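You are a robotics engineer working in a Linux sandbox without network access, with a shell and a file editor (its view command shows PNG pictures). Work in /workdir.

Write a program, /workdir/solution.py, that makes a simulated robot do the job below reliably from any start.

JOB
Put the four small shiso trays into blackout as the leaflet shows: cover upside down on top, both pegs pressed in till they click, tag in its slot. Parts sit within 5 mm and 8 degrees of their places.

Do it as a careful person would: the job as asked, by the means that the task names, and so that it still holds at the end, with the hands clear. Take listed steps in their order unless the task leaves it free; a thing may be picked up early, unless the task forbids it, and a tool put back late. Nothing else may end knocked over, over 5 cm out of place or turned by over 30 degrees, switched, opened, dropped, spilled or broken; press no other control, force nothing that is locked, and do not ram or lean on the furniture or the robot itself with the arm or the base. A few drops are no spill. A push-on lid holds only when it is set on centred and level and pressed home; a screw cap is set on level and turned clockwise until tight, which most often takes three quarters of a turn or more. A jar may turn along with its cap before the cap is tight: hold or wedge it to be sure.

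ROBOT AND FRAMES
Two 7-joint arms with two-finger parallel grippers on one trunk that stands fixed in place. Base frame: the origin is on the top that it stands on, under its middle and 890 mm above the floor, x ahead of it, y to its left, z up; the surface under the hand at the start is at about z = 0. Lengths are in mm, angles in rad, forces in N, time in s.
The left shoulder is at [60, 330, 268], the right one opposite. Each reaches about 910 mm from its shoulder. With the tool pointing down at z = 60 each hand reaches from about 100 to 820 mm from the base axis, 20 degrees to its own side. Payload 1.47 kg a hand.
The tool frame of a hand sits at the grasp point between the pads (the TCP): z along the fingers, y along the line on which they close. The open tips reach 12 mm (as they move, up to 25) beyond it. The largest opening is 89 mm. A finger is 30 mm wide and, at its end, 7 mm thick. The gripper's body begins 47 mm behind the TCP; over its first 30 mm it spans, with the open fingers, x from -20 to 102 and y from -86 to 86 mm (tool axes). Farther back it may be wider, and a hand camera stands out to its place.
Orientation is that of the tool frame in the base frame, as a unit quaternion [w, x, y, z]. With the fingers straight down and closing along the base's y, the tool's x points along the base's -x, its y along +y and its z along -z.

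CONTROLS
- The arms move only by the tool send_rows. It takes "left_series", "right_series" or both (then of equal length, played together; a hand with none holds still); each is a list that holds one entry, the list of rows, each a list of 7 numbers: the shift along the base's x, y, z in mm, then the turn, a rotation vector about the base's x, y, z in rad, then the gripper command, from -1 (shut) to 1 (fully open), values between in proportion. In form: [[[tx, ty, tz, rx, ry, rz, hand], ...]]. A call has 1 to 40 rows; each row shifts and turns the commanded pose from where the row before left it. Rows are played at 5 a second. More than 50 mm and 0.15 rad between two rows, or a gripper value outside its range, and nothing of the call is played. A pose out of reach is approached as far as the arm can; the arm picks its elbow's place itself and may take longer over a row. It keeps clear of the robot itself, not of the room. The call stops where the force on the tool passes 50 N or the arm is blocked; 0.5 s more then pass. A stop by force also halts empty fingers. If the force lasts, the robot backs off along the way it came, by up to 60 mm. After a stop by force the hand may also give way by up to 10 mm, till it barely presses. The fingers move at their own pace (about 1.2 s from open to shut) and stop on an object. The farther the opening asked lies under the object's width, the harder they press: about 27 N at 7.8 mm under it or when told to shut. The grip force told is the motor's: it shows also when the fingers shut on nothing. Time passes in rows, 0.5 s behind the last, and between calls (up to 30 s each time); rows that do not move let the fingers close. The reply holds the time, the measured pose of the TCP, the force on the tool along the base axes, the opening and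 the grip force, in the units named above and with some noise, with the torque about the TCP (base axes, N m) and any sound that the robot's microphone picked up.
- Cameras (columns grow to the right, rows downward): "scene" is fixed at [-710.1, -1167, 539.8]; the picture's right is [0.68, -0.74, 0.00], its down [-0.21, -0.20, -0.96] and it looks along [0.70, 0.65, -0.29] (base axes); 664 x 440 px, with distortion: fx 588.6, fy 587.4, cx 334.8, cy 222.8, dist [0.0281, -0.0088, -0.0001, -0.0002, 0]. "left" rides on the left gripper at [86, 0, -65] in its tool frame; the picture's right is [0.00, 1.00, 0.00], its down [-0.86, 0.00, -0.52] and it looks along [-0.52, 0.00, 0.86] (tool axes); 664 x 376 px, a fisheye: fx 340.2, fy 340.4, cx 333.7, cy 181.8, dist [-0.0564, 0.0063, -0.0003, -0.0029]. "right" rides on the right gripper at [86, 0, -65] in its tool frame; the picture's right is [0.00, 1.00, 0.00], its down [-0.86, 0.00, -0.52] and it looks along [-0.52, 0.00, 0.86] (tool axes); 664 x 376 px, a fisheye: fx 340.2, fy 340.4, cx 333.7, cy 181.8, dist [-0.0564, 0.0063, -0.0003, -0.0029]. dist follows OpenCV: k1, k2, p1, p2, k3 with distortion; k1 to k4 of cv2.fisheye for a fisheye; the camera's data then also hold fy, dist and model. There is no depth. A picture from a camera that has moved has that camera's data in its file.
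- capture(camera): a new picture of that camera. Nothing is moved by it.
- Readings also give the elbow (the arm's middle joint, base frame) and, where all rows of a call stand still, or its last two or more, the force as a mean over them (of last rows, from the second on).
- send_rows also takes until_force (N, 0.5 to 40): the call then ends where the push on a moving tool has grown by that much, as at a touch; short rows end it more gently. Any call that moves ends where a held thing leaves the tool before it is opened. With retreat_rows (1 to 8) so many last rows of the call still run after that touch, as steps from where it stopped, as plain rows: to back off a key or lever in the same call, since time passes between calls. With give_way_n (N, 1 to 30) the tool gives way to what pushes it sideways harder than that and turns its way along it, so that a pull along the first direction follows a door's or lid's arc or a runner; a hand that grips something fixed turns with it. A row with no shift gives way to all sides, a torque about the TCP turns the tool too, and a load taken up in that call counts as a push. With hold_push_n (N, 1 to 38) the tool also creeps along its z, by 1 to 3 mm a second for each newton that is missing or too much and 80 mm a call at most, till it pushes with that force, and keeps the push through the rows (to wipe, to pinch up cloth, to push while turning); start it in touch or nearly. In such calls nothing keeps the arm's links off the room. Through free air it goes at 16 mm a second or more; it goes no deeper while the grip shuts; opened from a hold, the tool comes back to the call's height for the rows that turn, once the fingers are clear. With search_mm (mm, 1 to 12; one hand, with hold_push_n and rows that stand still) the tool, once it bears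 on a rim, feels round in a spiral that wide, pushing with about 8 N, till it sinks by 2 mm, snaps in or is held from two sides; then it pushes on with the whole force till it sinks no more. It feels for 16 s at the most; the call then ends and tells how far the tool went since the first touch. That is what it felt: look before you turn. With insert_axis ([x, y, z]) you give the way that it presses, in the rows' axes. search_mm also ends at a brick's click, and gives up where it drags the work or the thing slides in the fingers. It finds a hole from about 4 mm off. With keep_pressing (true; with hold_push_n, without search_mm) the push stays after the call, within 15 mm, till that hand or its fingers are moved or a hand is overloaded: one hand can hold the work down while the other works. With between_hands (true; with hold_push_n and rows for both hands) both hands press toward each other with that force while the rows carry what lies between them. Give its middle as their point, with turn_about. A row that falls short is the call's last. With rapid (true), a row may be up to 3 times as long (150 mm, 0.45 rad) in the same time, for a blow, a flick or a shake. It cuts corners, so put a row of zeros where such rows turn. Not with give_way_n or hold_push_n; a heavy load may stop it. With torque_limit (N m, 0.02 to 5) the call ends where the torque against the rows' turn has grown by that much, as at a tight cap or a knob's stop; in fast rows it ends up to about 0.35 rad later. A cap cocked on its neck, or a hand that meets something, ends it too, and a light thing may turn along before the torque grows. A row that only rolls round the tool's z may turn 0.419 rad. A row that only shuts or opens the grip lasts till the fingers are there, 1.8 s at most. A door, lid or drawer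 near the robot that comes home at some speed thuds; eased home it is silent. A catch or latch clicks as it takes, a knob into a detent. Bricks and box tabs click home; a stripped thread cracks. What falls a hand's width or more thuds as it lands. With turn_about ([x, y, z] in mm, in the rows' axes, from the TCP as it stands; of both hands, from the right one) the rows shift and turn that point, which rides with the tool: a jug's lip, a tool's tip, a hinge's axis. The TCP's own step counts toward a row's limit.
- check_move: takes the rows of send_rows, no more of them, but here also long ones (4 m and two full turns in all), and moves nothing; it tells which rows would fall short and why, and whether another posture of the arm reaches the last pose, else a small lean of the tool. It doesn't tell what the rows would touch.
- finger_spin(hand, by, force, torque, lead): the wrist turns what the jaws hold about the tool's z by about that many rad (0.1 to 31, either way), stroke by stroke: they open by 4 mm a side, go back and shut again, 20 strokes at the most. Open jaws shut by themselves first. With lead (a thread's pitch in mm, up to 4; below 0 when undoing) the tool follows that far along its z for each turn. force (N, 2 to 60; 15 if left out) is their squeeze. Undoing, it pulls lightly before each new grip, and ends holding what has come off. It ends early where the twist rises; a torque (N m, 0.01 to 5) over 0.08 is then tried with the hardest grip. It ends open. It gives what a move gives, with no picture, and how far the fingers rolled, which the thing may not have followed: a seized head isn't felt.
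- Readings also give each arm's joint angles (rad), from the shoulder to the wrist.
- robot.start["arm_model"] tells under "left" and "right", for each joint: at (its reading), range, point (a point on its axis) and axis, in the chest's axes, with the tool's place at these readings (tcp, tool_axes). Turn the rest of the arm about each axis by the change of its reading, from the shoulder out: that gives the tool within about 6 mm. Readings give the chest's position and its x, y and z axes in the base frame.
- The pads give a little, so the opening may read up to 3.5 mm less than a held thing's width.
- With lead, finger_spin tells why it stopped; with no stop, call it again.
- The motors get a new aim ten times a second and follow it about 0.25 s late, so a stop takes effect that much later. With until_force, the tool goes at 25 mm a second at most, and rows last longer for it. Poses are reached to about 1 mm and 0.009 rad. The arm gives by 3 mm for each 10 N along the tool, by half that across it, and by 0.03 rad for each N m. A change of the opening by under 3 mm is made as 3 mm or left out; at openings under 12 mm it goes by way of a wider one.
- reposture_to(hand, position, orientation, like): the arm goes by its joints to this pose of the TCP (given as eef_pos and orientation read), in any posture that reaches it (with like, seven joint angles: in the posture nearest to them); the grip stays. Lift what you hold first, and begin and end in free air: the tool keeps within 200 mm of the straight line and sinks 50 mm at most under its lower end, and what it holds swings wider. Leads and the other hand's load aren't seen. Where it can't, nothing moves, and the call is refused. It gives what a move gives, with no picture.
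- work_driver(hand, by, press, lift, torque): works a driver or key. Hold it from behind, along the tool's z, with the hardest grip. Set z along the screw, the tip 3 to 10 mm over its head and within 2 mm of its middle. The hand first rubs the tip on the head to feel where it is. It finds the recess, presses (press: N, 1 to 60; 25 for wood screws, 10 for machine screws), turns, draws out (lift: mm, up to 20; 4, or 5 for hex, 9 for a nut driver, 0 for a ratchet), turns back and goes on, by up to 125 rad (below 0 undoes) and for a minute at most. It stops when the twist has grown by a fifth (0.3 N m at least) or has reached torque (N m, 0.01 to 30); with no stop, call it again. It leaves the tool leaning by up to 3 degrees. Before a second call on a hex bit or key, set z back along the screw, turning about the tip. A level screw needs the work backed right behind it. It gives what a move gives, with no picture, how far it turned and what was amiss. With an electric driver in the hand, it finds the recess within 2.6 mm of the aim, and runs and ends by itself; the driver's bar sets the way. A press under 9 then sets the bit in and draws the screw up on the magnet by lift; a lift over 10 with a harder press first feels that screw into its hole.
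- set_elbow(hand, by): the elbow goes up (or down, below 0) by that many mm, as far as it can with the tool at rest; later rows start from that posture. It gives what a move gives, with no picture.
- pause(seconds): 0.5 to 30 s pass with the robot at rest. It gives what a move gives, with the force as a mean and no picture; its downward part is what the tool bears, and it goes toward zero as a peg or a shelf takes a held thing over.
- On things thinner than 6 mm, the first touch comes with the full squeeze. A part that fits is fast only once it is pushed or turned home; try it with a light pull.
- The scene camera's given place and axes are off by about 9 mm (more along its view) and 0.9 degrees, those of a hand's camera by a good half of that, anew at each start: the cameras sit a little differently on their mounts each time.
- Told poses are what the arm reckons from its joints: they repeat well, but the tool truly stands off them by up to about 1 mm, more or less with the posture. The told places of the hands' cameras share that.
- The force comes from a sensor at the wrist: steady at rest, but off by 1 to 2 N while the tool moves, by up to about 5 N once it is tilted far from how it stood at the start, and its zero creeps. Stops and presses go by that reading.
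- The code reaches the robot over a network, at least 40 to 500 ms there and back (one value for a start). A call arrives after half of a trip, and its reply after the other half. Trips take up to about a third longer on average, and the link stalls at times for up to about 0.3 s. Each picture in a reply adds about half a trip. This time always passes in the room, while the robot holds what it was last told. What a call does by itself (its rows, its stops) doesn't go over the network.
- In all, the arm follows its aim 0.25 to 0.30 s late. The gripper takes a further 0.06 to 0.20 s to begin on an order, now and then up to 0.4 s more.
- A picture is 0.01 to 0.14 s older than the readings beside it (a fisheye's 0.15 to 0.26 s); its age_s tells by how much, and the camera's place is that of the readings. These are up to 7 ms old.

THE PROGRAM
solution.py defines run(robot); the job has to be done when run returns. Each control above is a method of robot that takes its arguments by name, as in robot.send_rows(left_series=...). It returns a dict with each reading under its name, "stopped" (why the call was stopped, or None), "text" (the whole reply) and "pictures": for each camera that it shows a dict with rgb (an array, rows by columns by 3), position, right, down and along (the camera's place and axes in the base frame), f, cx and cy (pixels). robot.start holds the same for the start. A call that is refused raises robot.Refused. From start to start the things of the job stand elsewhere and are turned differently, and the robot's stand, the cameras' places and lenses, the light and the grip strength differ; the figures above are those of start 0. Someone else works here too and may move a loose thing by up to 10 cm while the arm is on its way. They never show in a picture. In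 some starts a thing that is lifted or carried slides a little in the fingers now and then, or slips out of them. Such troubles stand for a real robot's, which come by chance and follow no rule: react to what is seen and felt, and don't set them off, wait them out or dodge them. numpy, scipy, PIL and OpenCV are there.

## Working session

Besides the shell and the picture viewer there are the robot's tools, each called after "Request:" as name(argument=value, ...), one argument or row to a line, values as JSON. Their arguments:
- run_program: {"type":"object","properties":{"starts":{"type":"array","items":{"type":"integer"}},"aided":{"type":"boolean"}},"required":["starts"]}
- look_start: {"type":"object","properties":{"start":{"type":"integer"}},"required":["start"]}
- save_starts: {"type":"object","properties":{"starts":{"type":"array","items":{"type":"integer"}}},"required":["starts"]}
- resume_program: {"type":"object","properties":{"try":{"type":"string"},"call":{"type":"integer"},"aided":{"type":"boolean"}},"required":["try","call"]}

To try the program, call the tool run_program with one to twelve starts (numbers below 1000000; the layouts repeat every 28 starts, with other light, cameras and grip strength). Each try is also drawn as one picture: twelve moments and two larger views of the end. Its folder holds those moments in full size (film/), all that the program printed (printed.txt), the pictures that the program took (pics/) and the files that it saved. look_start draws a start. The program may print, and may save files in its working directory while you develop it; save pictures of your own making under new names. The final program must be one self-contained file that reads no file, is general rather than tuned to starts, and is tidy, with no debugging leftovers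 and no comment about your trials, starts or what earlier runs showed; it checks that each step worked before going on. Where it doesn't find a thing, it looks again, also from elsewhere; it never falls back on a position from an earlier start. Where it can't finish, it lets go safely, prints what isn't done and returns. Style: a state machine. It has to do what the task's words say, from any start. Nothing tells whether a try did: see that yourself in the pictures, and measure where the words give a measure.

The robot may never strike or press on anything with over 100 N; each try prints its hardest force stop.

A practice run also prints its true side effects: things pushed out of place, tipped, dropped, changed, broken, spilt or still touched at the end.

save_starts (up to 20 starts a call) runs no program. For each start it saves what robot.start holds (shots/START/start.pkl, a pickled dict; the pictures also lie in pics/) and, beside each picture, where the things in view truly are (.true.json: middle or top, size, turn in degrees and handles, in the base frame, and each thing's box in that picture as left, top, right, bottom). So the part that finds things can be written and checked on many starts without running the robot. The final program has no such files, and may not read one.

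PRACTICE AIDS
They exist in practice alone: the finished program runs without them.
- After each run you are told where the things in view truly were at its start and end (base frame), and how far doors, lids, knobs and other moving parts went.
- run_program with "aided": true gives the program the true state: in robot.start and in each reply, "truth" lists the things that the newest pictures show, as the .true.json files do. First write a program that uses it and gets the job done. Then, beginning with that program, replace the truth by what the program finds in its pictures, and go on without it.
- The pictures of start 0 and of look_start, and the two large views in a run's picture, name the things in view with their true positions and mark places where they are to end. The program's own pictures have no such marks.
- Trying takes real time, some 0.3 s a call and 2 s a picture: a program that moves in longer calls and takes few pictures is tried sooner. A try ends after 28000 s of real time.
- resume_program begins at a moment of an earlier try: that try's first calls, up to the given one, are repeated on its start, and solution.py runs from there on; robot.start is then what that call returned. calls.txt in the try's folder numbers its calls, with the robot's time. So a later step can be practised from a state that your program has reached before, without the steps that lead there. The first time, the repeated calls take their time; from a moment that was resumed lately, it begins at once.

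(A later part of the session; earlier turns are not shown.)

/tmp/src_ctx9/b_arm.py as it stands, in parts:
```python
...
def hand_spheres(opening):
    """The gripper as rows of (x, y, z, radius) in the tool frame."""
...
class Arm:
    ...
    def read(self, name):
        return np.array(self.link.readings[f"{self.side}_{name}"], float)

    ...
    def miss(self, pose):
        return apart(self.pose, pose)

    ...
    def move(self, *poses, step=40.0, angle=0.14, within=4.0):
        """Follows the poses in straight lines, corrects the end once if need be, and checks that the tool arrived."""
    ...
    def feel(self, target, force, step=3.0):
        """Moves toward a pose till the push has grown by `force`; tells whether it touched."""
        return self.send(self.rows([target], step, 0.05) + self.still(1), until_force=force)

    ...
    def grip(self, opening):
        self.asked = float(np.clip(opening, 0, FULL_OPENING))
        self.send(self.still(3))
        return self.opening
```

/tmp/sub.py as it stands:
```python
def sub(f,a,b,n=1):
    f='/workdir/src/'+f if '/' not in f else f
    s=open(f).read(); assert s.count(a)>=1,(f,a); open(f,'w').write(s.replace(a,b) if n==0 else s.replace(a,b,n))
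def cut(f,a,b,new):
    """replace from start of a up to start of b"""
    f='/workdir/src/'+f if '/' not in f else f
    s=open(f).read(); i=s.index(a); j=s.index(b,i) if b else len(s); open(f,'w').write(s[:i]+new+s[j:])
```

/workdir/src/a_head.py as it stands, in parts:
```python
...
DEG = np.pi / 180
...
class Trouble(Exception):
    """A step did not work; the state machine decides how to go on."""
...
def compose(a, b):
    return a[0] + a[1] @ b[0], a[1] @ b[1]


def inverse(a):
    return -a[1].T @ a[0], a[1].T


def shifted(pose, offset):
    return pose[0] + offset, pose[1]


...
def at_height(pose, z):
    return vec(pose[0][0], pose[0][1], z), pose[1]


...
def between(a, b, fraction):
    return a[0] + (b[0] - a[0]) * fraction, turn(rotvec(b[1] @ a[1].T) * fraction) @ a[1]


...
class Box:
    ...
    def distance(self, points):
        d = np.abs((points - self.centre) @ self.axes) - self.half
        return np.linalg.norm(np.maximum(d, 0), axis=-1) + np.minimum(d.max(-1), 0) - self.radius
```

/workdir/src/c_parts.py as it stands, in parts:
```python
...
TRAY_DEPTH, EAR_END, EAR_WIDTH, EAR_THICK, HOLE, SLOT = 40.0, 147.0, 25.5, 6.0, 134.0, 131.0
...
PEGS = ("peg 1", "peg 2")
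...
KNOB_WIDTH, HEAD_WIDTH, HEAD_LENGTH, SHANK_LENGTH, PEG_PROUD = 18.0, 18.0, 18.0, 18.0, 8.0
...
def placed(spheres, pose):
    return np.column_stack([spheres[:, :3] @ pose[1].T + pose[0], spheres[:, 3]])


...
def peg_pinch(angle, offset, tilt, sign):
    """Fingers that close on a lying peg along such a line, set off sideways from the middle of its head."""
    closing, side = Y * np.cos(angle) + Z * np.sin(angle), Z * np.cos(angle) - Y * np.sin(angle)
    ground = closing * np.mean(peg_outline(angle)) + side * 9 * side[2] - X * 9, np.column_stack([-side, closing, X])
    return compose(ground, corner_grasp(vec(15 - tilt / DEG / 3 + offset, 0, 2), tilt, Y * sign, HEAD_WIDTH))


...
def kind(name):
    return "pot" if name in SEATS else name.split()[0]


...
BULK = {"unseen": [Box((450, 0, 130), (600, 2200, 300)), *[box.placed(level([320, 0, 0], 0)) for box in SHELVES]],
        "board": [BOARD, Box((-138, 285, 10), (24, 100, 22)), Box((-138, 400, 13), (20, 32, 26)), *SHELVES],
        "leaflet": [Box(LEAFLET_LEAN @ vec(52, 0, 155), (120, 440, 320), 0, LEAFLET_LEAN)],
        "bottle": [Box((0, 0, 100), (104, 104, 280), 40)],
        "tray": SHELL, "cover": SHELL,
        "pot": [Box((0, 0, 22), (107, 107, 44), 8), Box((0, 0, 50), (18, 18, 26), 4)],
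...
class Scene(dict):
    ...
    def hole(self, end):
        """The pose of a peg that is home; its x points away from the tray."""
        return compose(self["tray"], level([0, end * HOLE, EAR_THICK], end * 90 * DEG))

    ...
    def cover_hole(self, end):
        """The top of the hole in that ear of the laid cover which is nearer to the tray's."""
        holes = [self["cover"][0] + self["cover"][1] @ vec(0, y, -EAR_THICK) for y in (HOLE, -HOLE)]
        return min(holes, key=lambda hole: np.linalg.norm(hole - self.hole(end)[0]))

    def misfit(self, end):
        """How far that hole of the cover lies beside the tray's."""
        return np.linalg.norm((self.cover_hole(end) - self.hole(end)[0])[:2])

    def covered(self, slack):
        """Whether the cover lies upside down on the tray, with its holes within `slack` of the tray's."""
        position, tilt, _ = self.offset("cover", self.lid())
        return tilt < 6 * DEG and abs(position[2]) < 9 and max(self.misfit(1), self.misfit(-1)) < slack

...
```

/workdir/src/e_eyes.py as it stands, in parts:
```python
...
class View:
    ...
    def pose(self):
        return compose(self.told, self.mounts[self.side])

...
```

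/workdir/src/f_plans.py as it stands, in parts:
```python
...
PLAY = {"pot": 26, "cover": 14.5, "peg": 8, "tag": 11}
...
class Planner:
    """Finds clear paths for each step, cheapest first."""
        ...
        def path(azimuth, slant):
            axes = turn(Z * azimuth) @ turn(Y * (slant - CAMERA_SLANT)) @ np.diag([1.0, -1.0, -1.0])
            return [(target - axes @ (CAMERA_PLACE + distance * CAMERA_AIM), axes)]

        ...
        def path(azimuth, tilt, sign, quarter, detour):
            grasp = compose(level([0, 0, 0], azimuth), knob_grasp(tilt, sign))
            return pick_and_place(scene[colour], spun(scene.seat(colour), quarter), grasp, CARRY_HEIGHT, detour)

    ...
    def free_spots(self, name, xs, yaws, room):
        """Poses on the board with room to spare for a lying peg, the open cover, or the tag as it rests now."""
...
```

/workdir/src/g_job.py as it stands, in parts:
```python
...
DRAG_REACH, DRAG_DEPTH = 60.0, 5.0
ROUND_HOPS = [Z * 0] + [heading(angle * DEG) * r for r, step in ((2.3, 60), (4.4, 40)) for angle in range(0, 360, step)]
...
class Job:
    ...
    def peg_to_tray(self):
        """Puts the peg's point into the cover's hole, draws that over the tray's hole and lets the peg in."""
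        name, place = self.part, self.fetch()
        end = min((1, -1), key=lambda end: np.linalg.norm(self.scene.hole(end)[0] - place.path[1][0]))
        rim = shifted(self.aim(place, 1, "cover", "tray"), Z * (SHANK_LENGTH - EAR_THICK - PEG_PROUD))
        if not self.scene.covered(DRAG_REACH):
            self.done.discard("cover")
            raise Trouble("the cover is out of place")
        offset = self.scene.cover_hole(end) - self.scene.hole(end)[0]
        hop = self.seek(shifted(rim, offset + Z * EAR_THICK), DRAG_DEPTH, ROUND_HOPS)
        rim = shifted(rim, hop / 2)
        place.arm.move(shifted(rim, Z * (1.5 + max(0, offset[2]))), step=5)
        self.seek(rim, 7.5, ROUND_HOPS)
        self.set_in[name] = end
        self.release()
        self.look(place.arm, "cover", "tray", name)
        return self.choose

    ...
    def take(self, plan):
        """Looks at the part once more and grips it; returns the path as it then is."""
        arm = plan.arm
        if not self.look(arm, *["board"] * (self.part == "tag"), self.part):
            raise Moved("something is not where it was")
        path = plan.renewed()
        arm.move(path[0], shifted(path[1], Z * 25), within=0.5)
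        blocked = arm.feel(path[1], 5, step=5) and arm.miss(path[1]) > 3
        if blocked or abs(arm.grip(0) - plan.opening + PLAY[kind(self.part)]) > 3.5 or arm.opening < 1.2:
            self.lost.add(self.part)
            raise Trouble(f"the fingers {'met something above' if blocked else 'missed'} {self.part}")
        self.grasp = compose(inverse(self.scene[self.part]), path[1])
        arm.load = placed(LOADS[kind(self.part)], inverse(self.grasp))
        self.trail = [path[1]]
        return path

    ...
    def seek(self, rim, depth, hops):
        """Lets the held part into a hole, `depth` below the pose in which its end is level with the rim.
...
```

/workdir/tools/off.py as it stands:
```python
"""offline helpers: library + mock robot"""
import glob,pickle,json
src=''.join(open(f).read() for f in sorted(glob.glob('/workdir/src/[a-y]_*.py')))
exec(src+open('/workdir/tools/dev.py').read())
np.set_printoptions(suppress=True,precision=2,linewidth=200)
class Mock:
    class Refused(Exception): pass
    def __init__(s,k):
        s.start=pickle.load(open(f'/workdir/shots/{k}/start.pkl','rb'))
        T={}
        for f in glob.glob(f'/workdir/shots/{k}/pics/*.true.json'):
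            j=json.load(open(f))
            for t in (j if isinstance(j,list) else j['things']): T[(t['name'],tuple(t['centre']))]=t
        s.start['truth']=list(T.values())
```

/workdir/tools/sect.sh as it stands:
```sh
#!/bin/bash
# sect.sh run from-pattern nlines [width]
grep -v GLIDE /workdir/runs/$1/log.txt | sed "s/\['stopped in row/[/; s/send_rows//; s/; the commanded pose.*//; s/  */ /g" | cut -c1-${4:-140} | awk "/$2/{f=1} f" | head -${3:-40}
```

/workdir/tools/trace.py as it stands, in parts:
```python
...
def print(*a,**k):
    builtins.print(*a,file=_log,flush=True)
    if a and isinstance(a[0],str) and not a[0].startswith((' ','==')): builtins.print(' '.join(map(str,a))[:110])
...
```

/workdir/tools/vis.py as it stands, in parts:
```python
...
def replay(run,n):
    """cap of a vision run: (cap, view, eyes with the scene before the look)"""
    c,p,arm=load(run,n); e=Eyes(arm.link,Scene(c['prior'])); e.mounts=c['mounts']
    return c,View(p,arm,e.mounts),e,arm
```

View /workdir/view/m.png

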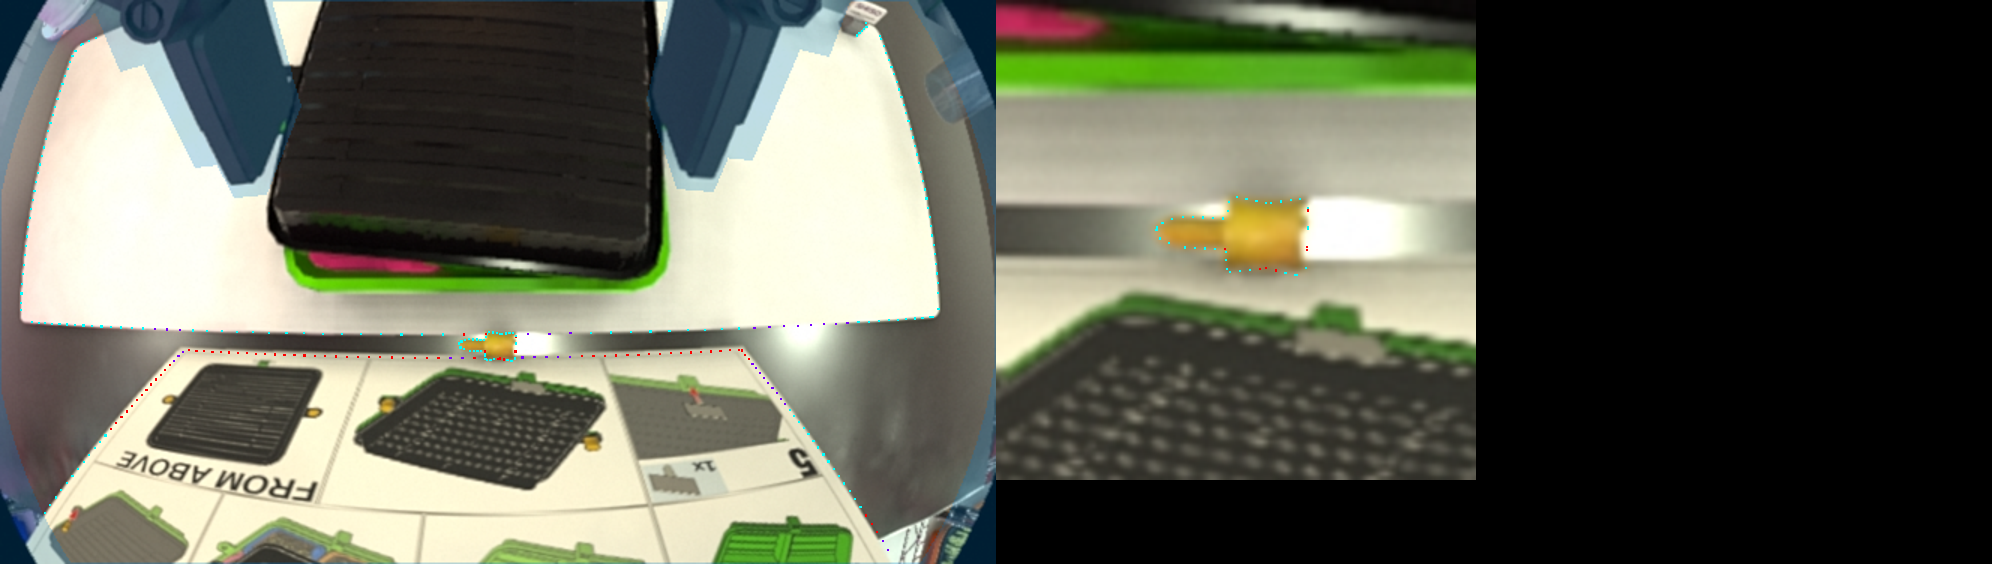

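```bash
cd /workdir && cat > /tmp/t53.py <<'E'
exec(open('/workdir/tools/vis.py').read())
c,v,e,arm=replay('042_start53',53)
s=e.scene; n='peg 1'
for tilt in (0,10,25):
  for half in (0,np.pi):
    for off in (0,6,11):
      for sign in (1,-1):
        tool=compose(s[n],peg_pinch(90*DEG+half,off,tilt*DEG,sign)); H=placed(hand_spheres(44),tool); pad=H[:,3]+np.clip(H[:,3]-10,0,30)*.4
        print(tilt,round(half),off,sign,{o:round(min((b.placed(s[o]).distance(H[:,:3])-pad).min() for b in BULK[kind(o)]),1) for o in ('leaflet','board','tray','cover')})
pl=Planner(arm.link,s)
print(len(pl.free_spots(n, (-50, 30), np.arange(0, 360, 90) * DEG, 70)))
E
python3 /tmp/t53.py | sed 's/np.float64//g'
```

```text
0 0 0 1 {'leaflet': (-10.4), 'board': (-2.6), 'tray': (13.0), 'cover': (-8.2)}
0 0 0 -1 {'leaflet': (-54.1), 'board': (-2.6), 'tray': (13.0), 'cover': (13.2)}
0 0 6 1 {'leaflet': (-15.7), 'board': (-2.4), 'tray': (18.8), 'cover': (-8.1)}
0 0 6 -1 {'leaflet': (-59.3), 'board': (-2.4), 'tray': (18.8), 'cover': (16.2)}
0 0 11 1 {'leaflet': (-20.0), 'board': (2.1), 'tray': (23.7), 'cover': (-8.0)}
0 0 11 -1 {'leaflet': (-63.7), 'board': (2.1), 'tray': (23.7), 'cover': (19.2)}
0 3 0 1 {'leaflet': (-54.1), 'board': (-2.6), 'tray': (13.0), 'cover': (13.2)}
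0 3 0 -1 {'leaflet': (-10.4), 'board': (-2.6), 'tray': (13.0), 'cover': (-8.2)}
0 3 6 1 {'leaflet': (-48.9), 'board': (-2.7), 'tray': (7.3), 'cover': (10.7)}
0 3 6 -1 {'leaflet': (-5.2), 'board': (-2.7), 'tray': (7.3), 'cover': (-8.3)}
0 3 11 1 {'leaflet': (-44.5), 'board': (-2.8), 'tray': (2.7), 'cover': (9.2)}
0 3 11 -1 {'leaflet': (-0.9), 'board': (-2.8), 'tray': (2.7), 'cover': (-8.4)}
10 0 0 1 {'leaflet': (-20.8), 'board': (1.0), 'tray': (16.0), 'cover': (8.7)}
10 0 0 -1 {'leaflet': (-73.1), 'board': (1.0), 'tray': (16.0), 'cover': (28.4)}
10 0 6 1 {'leaflet': (-26.0), 'board': (2.0), 'tray': (21.9), 'cover': (8.8)}
10 0 6 -1 {'leaflet': (-78.4), 'board': (2.0), 'tray': (21.9), 'cover': (33.8)}
10 0 11 1 {'leaflet': (-30.3), 'board': (3.1), 'tray': (26.9), 'cover': (8.9)}
10 0 11 -1 {'leaflet': (-82.7), 'board': (3.1), 'tray': (26.9), 'cover': (37.3)}
10 3 0 1 {'leaflet': (-31.7), 'board': (-2.1), 'tray': (8.1), 'cover': (1.8)}
10 3 0 -1 {'leaflet': (-10.0), 'board': (-2.1), 'tray': (8.1), 'cover': (-23.0)}
10 3 6 1 {'leaflet': (-26.5), 'board': (-2.2), 'tray': (2.8), 'cover': (1.5)}
10 3 6 -1 {'leaflet': (-4.7), 'board': (-2.2), 'tray': (2.8), 'cover': (-23.1)}
10 3 11 1 {'leaflet': (-22.1), 'board': (-2.3), 'tray': (-1.2), 'cover': (1.4)}
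10 3 11 -1 {'leaflet': (-0.4), 'board': (-2.3), 'tray': (-1.2), 'cover': (-23.2)}
25 0 0 1 {'leaflet': (-47.8), 'board': (3.5), 'tray': (17.0), 'cover': (29.5)}
25 0 0 -1 {'leaflet': (-77.0), 'board': (3.5), 'tray': (17.0), 'cover': (30.5)}
25 0 6 1 {'leaflet': (-53.0), 'board': (6.1), 'tray': (22.5), 'cover': (31.5)}
25 0 6 -1 {'leaflet': (-71.8), 'board': (6.1), 'tray': (22.5), 'cover': (35.9)}
25 0 11 1 {'leaflet': (-57.4), 'board': (8.4), 'tray': (26.9), 'cover': (33.5)}
25 0 11 -1 {'leaflet': (-67.4), 'board': (8.4), 'tray': (26.9), 'cover': (40.6)}
25 3 0 1 {'leaflet': (-8.3), 'board': (-1.7), 'tray': (0.1), 'cover': (-14.6)}
25 3 0 -1 {'leaflet': (-8.3), 'board': (-1.7), 'tray': (-10.1), 'cover': (-46.4)}
25 3 6 1 {'leaflet': (-3.0), 'board': (-1.8), 'tray': (-4.6), 'cover': (-14.7)}
25 3 6 -1 {'leaflet': (-3.0), 'board': (-1.8), 'tray': (-10.1), 'cover': (-46.3)}
25 3 11 1 {'leaflet': (1.3), 'board': (-1.9), 'tray': (-6.7), 'cover': (-15.3)}
25 3 11 -1 {'leaflet': (1.3), 'board': (-1.9), 'tray': (-10.2), 'cover': (-46.2)}
60
```

```bash
cd /workdir && tools/sect.sh 042_start45 '== lay_cover' 200 150 | grep -v -E "^ (left|right) [0-9.]+ \[" | awk 'NR<95'
```

```text
== lay_cover cover 347.9
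 plan right 2.6 tilt 55 args [1.0, 0.52, 3.14, 0.96, -1.0, 0.0, 0.17, 0.0]
 see 28 cover [244.4, -71.0, 47.7] yaw 84 tilt 1 ERR [0.6, -3.1, -0.3] ttilt 0 moved 1.8
 right 5 381.9 [387.6, -85.5, 61.2] F [-0.2, 0.6, 0.0] w 39.9 []
== gauge_hang cover 398.2
 right 3 402.6 [410.1, 269.1, 316.5] F [0.8, 0.2, 1.1] w 25.9 [ 18 (right hand): TOUCH']
 hang 4.0
 right 4 413.9 [150.9, 217.6, 73.1] F [0.1, 0.3, 0.6] w 25.9 [ 8 (right hand): TOUCH']
 plan right 0.2 tilt 25 args [0.0, 0.0]
 see 29 cover [291.7, 232.7, 50.9] yaw -84 tilt 178 ERR [-0.3, 1.1, 0.9] ttilt 178 moved 12.5
 plan left 0.3 tilt 25 args [5.5, 0.87]
 see 30 tray [286.0, 267.5, 48.0] yaw -89 tilt 0 ERR [0.2, -0.5, -0.0] ttilt 0 moved 0.6
 see 30 cover [288.9, 236.2, 47.8] yaw -85 tilt 178 ERR [-2.9, 4.7, -2.2] ttilt 178 moved 5.4
 plan right 0.4 tilt 25 args [1.57, 0.0]
 see 31 tray [285.6, 267.4, 48.0] yaw -89 tilt 0 ERR [-0.2, -0.6, -0.0] ttilt 0 moved 0.4
 see 31 cover [290.6, 231.3, 50.1] yaw -84 tilt 178 ERR [-1.3, -0.3, 0.1] ttilt 178 moved 5.7
== place_peg peg 1 462.7
== peg_to_rack peg 1 462.7
 plan left 1.6 tilt 45 args [3.0, 0.0]
 see 32 peg 1 [117.4, 476.0, 9.0] yaw -10 tilt 90 ERR [-0.6, 1.0, 0.0] ttilt 90 moved 1.5
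 left 5 506.1 [135.9, 468.8, 30.0] F [-0.4, 0.5, 0.0] w 25.5 []
 REFUSED reposture_to left [ 0.18 0.12 -0.46 2.27 1.58 -0.29 -0.14] [ 0.42 0.03 -0.75 2.1 1.07 0.07 -0.13] it found no way there; nothing moved
 plan left 1.2 tilt 45 args [3.0, 0.0]
 see 33 board [312.2, 227.6, 8.0] yaw -1 tilt 0 moved 1.0
 see 33 peg 1 [181.8, 545.6, 103.3] yaw -1 tilt 2 ERR [0.8, -0.4, 0.3] ttilt 2 moved 1.5
== seek peg 1 525.2 [201.56 545.88 66.65]
 left 3 529.4 [201.3, 545.6, 68.4] F [-0.3, 0.3, -0.2] w 17.5 []
 left 5 535.2 [202.7, 545.8, 54.9] F [-0.3, 0.2, 0.3] w 17.5 [ 11 (left hand): TOUCH']
 see 34 peg 1 [184.5, 545.8, 30.9] yaw -8 tilt 1 ERR [2.5, -1.2, 1.9] ttilt 0 moved 4.8
== place_peg peg 1 540.2
== peg_to_tray peg 1 540.2
 plan left 1.8 tilt 44 args [5.0, 0.52]
 see 35 peg 1 [184.6, 547.3, 30.9] yaw -7 tilt 1 ERR [2.6, 0.3, 1.9] ttilt 0 moved 1.5
 left 5 553.5 [195.9, 552.1, 61.2] F [-0.4, 0.4, -0.2] w 26.2 []
 plan left 2.2 tilt 45 args [5.0, 1.4]
 see 36 tray [284.8, 267.9, 48.0] yaw -89 tilt 0 ERR [-1.0, -0.1, -0.0] ttilt 0 moved 0.9
 see 36 cover [289.4, 230.2, 51.3] yaw -85 tilt 178 ERR [-2.2, -1.2, 1.3] ttilt 178 moved 2.1
 see 36 peg 1 [151.8, 267.1, 126.2] yaw -129 tilt 2 ERR [-1.2, -0.9, 0.2] ttilt 1 moved 3.0
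== seek peg 1 566.2 [154.66 203.95 110.29]
 left 3 572.0 [154.0, 204.0, 111.8] F [0.2, 0.7, -0.1] w 17.5 []
 left 5 575.4 [154.8, 203.5, 105.3] F [0.0, 0.9, 0.2] w 17.5 []
== seek peg 1 578.7 [149.42 251.99 98.46]
 left 5 582.1 [149.2, 252.0, 93.5] F [0.3, 1.6, 0.8] w 17.5 []
 see 37 tray [284.9, 268.2, 48.0] yaw -89 tilt 0 ERR [-0.9, 0.2, -0.0] ttilt 0 moved 0.3
 see 37 cover [289.4, 248.5, 48.9] yaw -89 tilt 179 ERR [-1.1, 5.6, -1.1] ttilt 179 moved 18.5
 see 37 peg 1 [150.7, 265.3, 61.8] yaw -129 tilt 0 ERR [-1.3, -0.7, 0.8] ttilt 3 moved 0.9
== press_peg peg 1 587.1
== place_peg peg 1 587.1
== peg_to_tray peg 1 587.1
 plan left 2.7 tilt 22 args [3.0, 1.57]
 see 38 peg 1 [151.1, 265.6, 60.4] yaw -129 tilt 0 ERR [-0.9, -0.4, -0.6] ttilt 3 moved 1.6
 left 5 605.3 [155.6, 262.3, 91.7] F [-0.1, 0.2, 0.6] w 26.2 [ 6 (left hand): TOUCH']
 plan left 1.2 tilt 22 args [3.0, -0.35]
 see 39 tray [285.4, 267.6, 48.0] yaw -89 tilt 0 ERR [-0.4, -0.4, -0.0] ttilt 0 moved 0.8
 see 39 cover [289.0, 243.2, 50.8] yaw -89 tilt 179 ERR [-1.0, -0.3, 0.8] ttilt 179 moved 5.7
 see 39 peg 1 [419.4, 268.5, 129.2] yaw -109 tilt 1 ERR [0.4, -0.5, 1.2] ttilt 3 moved 2.2
== seek peg 1 617.5 [427.45 245.2 104.78]
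 left 3 622.8 [427.5, 245.6, 106.7] F [-0.3, 0.3, 0.0] w 17.5 []
 left 5 627.5 [427.5, 245.6, 99.9] F [-0.2, 0.2, 0.0] w 17.5 []
== seek peg 1 629.7 [423.89 269.44 95.86]
 left 5 634.7 [423.5, 271.7, 90.8] F [0.0, -0.5, 0.0] w 17.5 [ 7 (left hand): TOUCH']
 see 40 tray [285.5, 268.2, 48.0] yaw -88 tilt 0 ERR [-0.2, -0.8, -0.0] ttilt 0 moved 0.5
 see 40 cover [290.1, 238.5, 51.5] yaw -76 tilt 179 ERR [0.2, 0.0, 1.5] ttilt 178 moved 4.9
 see 40 peg 1 [422.5, 270.9, 64.8] yaw -113 tilt 4 ERR [2.5, -2.1, 3.8] ttilt 2 moved 5.6
== press_peg peg 1 640.4
 plan left 0.2 tilt 0 args [0.52, 0.0, -1.0]
 left 3 655.2 [420.5, 272.0, 102.9] F [-0.1, 0.5, 0.5] w 0.0 [ 11 (left hand): TOUCH']
 see 41 tray [286.1, 268.4, 48.0] yaw -88 tilt 0 ERR [-0.7, -0.6, -0.0] ttilt 0 moved 0.6
 see 41 cover [291.1, 238.8, 51.5] yaw -75 tilt 179 ERR [0.2, 0.3, -0.5] ttilt 178 moved 1.0
 see 41 peg 1 [422.2, 273.3, 59.6] yaw 2 tilt 1 ERR [2.2, 1.3, 4.6] ttilt 0 moved 6.4
== place_peg peg 2 669.9
== shift_part peg 2 669.9
 plan left 2.6 tilt 25 args [7.0, 0.0]
 see 42 peg 2 [170.2, 584.4, 17.0] yaw 147 tilt 90 ERR [-1.8, 0.4, 0.0] ttilt 90 moved 0.7
 left 5 698.3 [175.7, 578.4, 39.2] F [0.0, 0.7, 0.3] w 38.1 []
shift_part: the fingers missed peg 2
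== recover peg 2 700.4
== find_again peg 2 704.0
 plan left 0.6 tilt 25 args [3.14, 0.0]
 found 43 True 0.8 45 peg 2 [168.4, 585.3, 17.0] yaw -54 tilt 90 ERR [-0.6, 0.3, 0.0] ttilt 90
== place_peg peg 2 716.9
== shift_part peg 2 716.9
 plan left 2.2 tilt 25 args [3.0, 0.0]
 see 44 peg 2 [167.6, 585.7, 17.0] yaw -53 tilt 90 ERR [-1.4, 0.7, 0.0] ttilt 90 moved 0.9
 left 5 742.5 [175.6, 575.3, 38.3] F [-0.5, 0.7, 0.3] w 30.8 []
shift_part: the fingers missed peg 2
== recover peg 2 744.3
== find_again peg 2 748.4
 plan left 0.5 tilt 25 args [3.14, 0.0]
 found 45 True 0.79 46 peg 2 [167.8, 587.4, 17.0] yaw -87 tilt 90 ERR [-1.2, 1.4, 0.0] ttilt 90
== place_peg peg 2 762.9
== shift_part peg 2 762.9
 plan left 1.9 tilt 0 args [0.0, 0.0]
 see 46 peg 2 [167.1, 586.9, 17.0] yaw 109 tilt 90 ERR [-1.9, 0.9, 0.0] ttilt 90 moved 0.9
```

```bash
cd /workdir && grep -h -B2 -A3 "fingers missed" runs/04[012]*/log.txt | grep -v GLIDE | cut -c1-140 | head -60; grep -h "see .* cover .*ttilt 1[78]" -r runs/04[012]*/log.txt | wc -l; for d in runs/04[012]*; do awk '/== gauge_hang/{f=1} f&&/see .* tray/{n++; if(n==2){t=$0; getline; print FILENAME, t; print "      ",$0; exit}}' $d/log.txt | sed 's/ERR.*//; s/runs.//; s/.log.txt//' | tr '\n' ' ' | sed 's/  */ /g'; echo; done
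```

```text
   see 112  tag [562.1, 548.6, 1.5] yaw 0 tilt 90 ERR [315.1, 537.1, -29.5] ttilt 90 moved 0.0
      send_rows left 5 1358.1 [525.0, 547.8, 23.0] F [0.0, 0.4, 0.5] w 56.7 []
shift_part: the fingers missed tag
== recover tag 1360.1
--
   see 70  tag [549.0, 679.8, 1.5] yaw 0 tilt 90 ERR [312.0, 564.4, -31.5] ttilt 2 moved 0.0
      send_rows left 5 1210.8 [511.6, 679.0, 23.8] F [0.1, 0.0, -0.1] w 56.7 []
shift_part: the fingers missed tag
== recover tag 1213.2
--
   see 15  orange [422.9, 56.0, 8.0] yaw 90 tilt 0 ERR [-0.1, 1.0, -0.5] ttilt 0 moved 0.5
      send_rows left 5 194.5 [422.8, 56.2, 81.5] F [0.1, 0.1, 0.0] w 44.4 []
seat_pot: the fingers missed orange
== recover orange 196.5
== find_again orange 199.9
--
   see 42  peg 2 [170.2, 584.4, 17.0] yaw 147 tilt 90 ERR [-1.8, 0.4, 0.0] ttilt 90 moved 0.7
      send_rows left 5 698.3 [175.7, 578.4, 39.2] F [0.0, 0.7, 0.3] w 38.1 []
shift_part: the fingers missed peg 2
== recover peg 2 700.4
== find_again peg 2 704.0
--
   see 44  peg 2 [167.6, 585.7, 17.0] yaw -53 tilt 90 ERR [-1.4, 0.7, 0.0] ttilt 90 moved 0.9
      send_rows left 5 742.5 [175.6, 575.3, 38.3] F [-0.5, 0.7, 0.3] w 30.8 []
shift_part: the fingers missed peg 2
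== recover peg 2 744.3
== find_again peg 2 748.4
--
   see 32  peg 1 [199.7, 26.3, 17.0] yaw -179 tilt 90 ERR [-0.3, 0.3, 0.0] ttilt 90 moved 1.4
      send_rows right 5 394.4 [215.1, 23.1, 38.7] F [-0.1, 0.3, -0.1] w 31.1 []
shift_part: the fingers missed peg 1
== recover peg 1 396.2
== find_again peg 1 399.8
--
   see 24  pink [281.0, 158.5, 8.0] yaw 1 tilt 0 ERR [1.0, -0.5, -0.5] ttilt 0 moved 1.3
      send_rows right 5 315.5 [280.6, 158.9, 81.8] F [0.2, 0.1, -0.1] w 43.2 []
seat_pot: the fingers missed pink
== recover pink 317.3
== find_again pink 321.1
--
   see 24  pink [296.4, 41.9, 8.0] yaw 8 tilt 0 ERR [0.4, -0.1, -0.5] ttilt 0 moved 0.7
      send_rows right 5 291.3 [296.0, 41.8, 80.6] F [-0.1, 0.2, 0.2] w 43.7 []
seat_pot: the fingers missed pink
== recover pink 293.1
== find_again pink 296.6
203
040_start36 see 33 tray [333.1, -214.7, 48.0] yaw -180 tilt 0 see 33 cover [343.8, -214.8, 48.0] yaw -174 tilt 180 
040_start37 see 37 tray [339.1, -180.3, 48.0] yaw 180 tilt 0 see 37 cover [331.2, -182.2, 48.0] yaw 3 tilt 180 
040_start38 see 35 tray [339.8, -179.3, 48.0] yaw -180 tilt 0 see 35 cover [349.3, -178.4, 48.0] yaw -176 tilt 180 
040_start39 see 31 tray [340.2, -180.3, 48.0] yaw 180 tilt 0 see 31 cover [349.3, -180.2, 48.0] yaw -176 tilt 180 
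041_start40 see 33 tray [241.0, -129.2, 48.0] yaw 95 tilt 0 see 33 cover [248.7, -127.8, 48.0] yaw -85 tilt 180 
041_start41 see 37 tray [291.5, -179.5, 48.0] yaw -81 tilt 0 see 37 cover [291.9, -190.4, 48.0] yaw -86 tilt 180 
041_start42 see 33 tray [340.4, -125.0, 48.0] yaw -180 tilt 0 see 33 cover [340.4, -132.2, 48.0] yaw -180 tilt 180 
041_start43 see 31 tray [335.3, -175.3, 48.0] yaw 180 tilt 0 see 31 cover [346.5, -174.9, 48.0] yaw -176 tilt 180 
042_start44 see 34 tray [298.8, -139.2, 48.0] yaw 10 tilt 0 see 34 cover [309.1, -136.7, 48.0] yaw -166 tilt 180 
042_start45 see 31 tray [285.6, 267.4, 48.0] yaw -89 tilt 0 see 31 cover [290.6, 231.3, 50.1] yaw -84 tilt 178 
042_start46 see 31 tray [260.4, -130.6, 48.0] yaw 94 tilt 0 see 31 cover [260.4, -131.7, 48.0] yaw -87 tilt 180 
042_start47 see 39 tray [334.6, 222.2, 48.0] yaw 180 tilt 0 see 39 cover [322.8, 224.0, 48.0] yaw 5 tilt 180 
042_start48 see 32 tray [339.8, -80.9, 48.0] yaw 180 tilt 0 see 32 cover [351.3, -81.6, 48.0] yaw -175 tilt 180 
042_start49 see 31 tray [329.5, -176.5, 48.0] yaw 179 tilt 0 see 31 cover [321.4, -176.3, 48.0] yaw 173 tilt 180 
042_start50 see 31 tray [340.7, -180.2, 48.0] yaw 180 tilt 0 see 31 cover [331.5, -180.2, 46.5] yaw 176 tilt 179 
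042_start51 see 33 tray [334.8, -75.6, 48.0] yaw 180 tilt 0 see 33 cover [334.2, -75.2, 48.0] yaw -180 tilt 180 
042_start52 see 33 tray [340.5, -180.4, 48.0] yaw 180 tilt 0 see 33 cover [347.7, -181.8, 48.0] yaw -177 tilt 180 
042_start53 see 39 tray [339.8, 220.0, 48.0] yaw 180 tilt 0 see 39 cover [326.9, 220.5, 48.0] yaw 175 tilt 180 
042_start54 see 35 tray [272.8, -158.4, 48.0] yaw 87 tilt 0 see 35 cover [271.9, -170.0, 48.0] yaw -98 tilt 180 
042_start55 see 32 tray [341.0, -130.3, 48.0] yaw -180 tilt 0 see 32 cover [333.6, -129.4, 48.0] yaw 177 tilt 180 
```

```bash
cd /workdir && python3 - <<'E'
exec(open('/tmp/sub.py').read())
sub('c_parts.py','''with its holes within `slack` of the tray's."""''','''with its holes on average within `slack` of the tray's."""''')
sub('c_parts.py','max(self.misfit(1), self.misfit(-1)) < slack','self.misfit(1) + self.misfit(-1) < 2 * slack')
cut('g_job.py','''        if not self.scene.covered(DRAG_REACH):
            self.done.discard("cover")''','''        self.set_in[name] = end''','''        if not self.scene.covered(DRAG_REACH):
            self.done -= set() if self.done & set(PEGS) else {"cover"}
            raise Trouble("the cover is out of place")
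        offset = self.scene.cover_hole(end) - self.scene.hole(end)[0]
        hop = self.seek(shifted(rim, offset + Z * EAR_THICK), DRAG_DEPTH + np.clip(offset[2], 0, 4), ROUND_HOPS)
        rim, bulge = shifted(rim, hop / 2), self.scene.hole(end)[1][:, 0] * (offset @ offset) / (16 * HOLE)
        drawn = at_height(rim, max(rim[0][2] + 1.5, place.arm.pose[0][2]))
        place.arm.move(shifted(between(place.arm.pose, drawn, 0.5), bulge), drawn, step=5)
        self.seek(rim, 7.5, ROUND_HOPS)
''')
cut('g_job.py','''        blocked = arm.feel(path[1], 5, step=5)''','''        self.grasp = compose(inverse(self.scene[self.part]), path[1])''','''        width = plan.opening - PLAY[kind(self.part)]
        blocked = arm.feel(path[1], 5, step=5) and arm.miss(path[1]) > 3
        if blocked or not max(1.2, (HEAD_WIDTH if self.part in PEGS else width) - 3.5) < arm.grip(0) < width + 3.5:
            self.lost.add(self.part)
            raise Trouble(f"the fingers {'met something above' if blocked else 'missed'} {self.part}, {arm.opening:.0f} mm apart")
''')
E
tools/mk.sh tools/trace.py tools/trace_eyes.py; cat /tmp/two.sh; cat > tools/verdict.py <<'E'
"""short verdict for runs: python3 tools/verdict.py 044"""
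import glob,sys,re
for d in sorted(glob.glob(f'/workdir/runs/{sys.argv[1]}_start*'),key=lambda d:int(d.split('start')[1])):
    print(d.split('/')[-1],' | '.join(l.strip()[:60] for l in open(d+'/printed.txt') if l.strip()))
E
```

```text
#!/bin/bash
python3 $1 0 > /tmp/o0.txt 2>&1 &
python3 $1 1 > /tmp/o1.txt 2>&1
wait; cat /tmp/o0.txt /tmp/o1.txt
```

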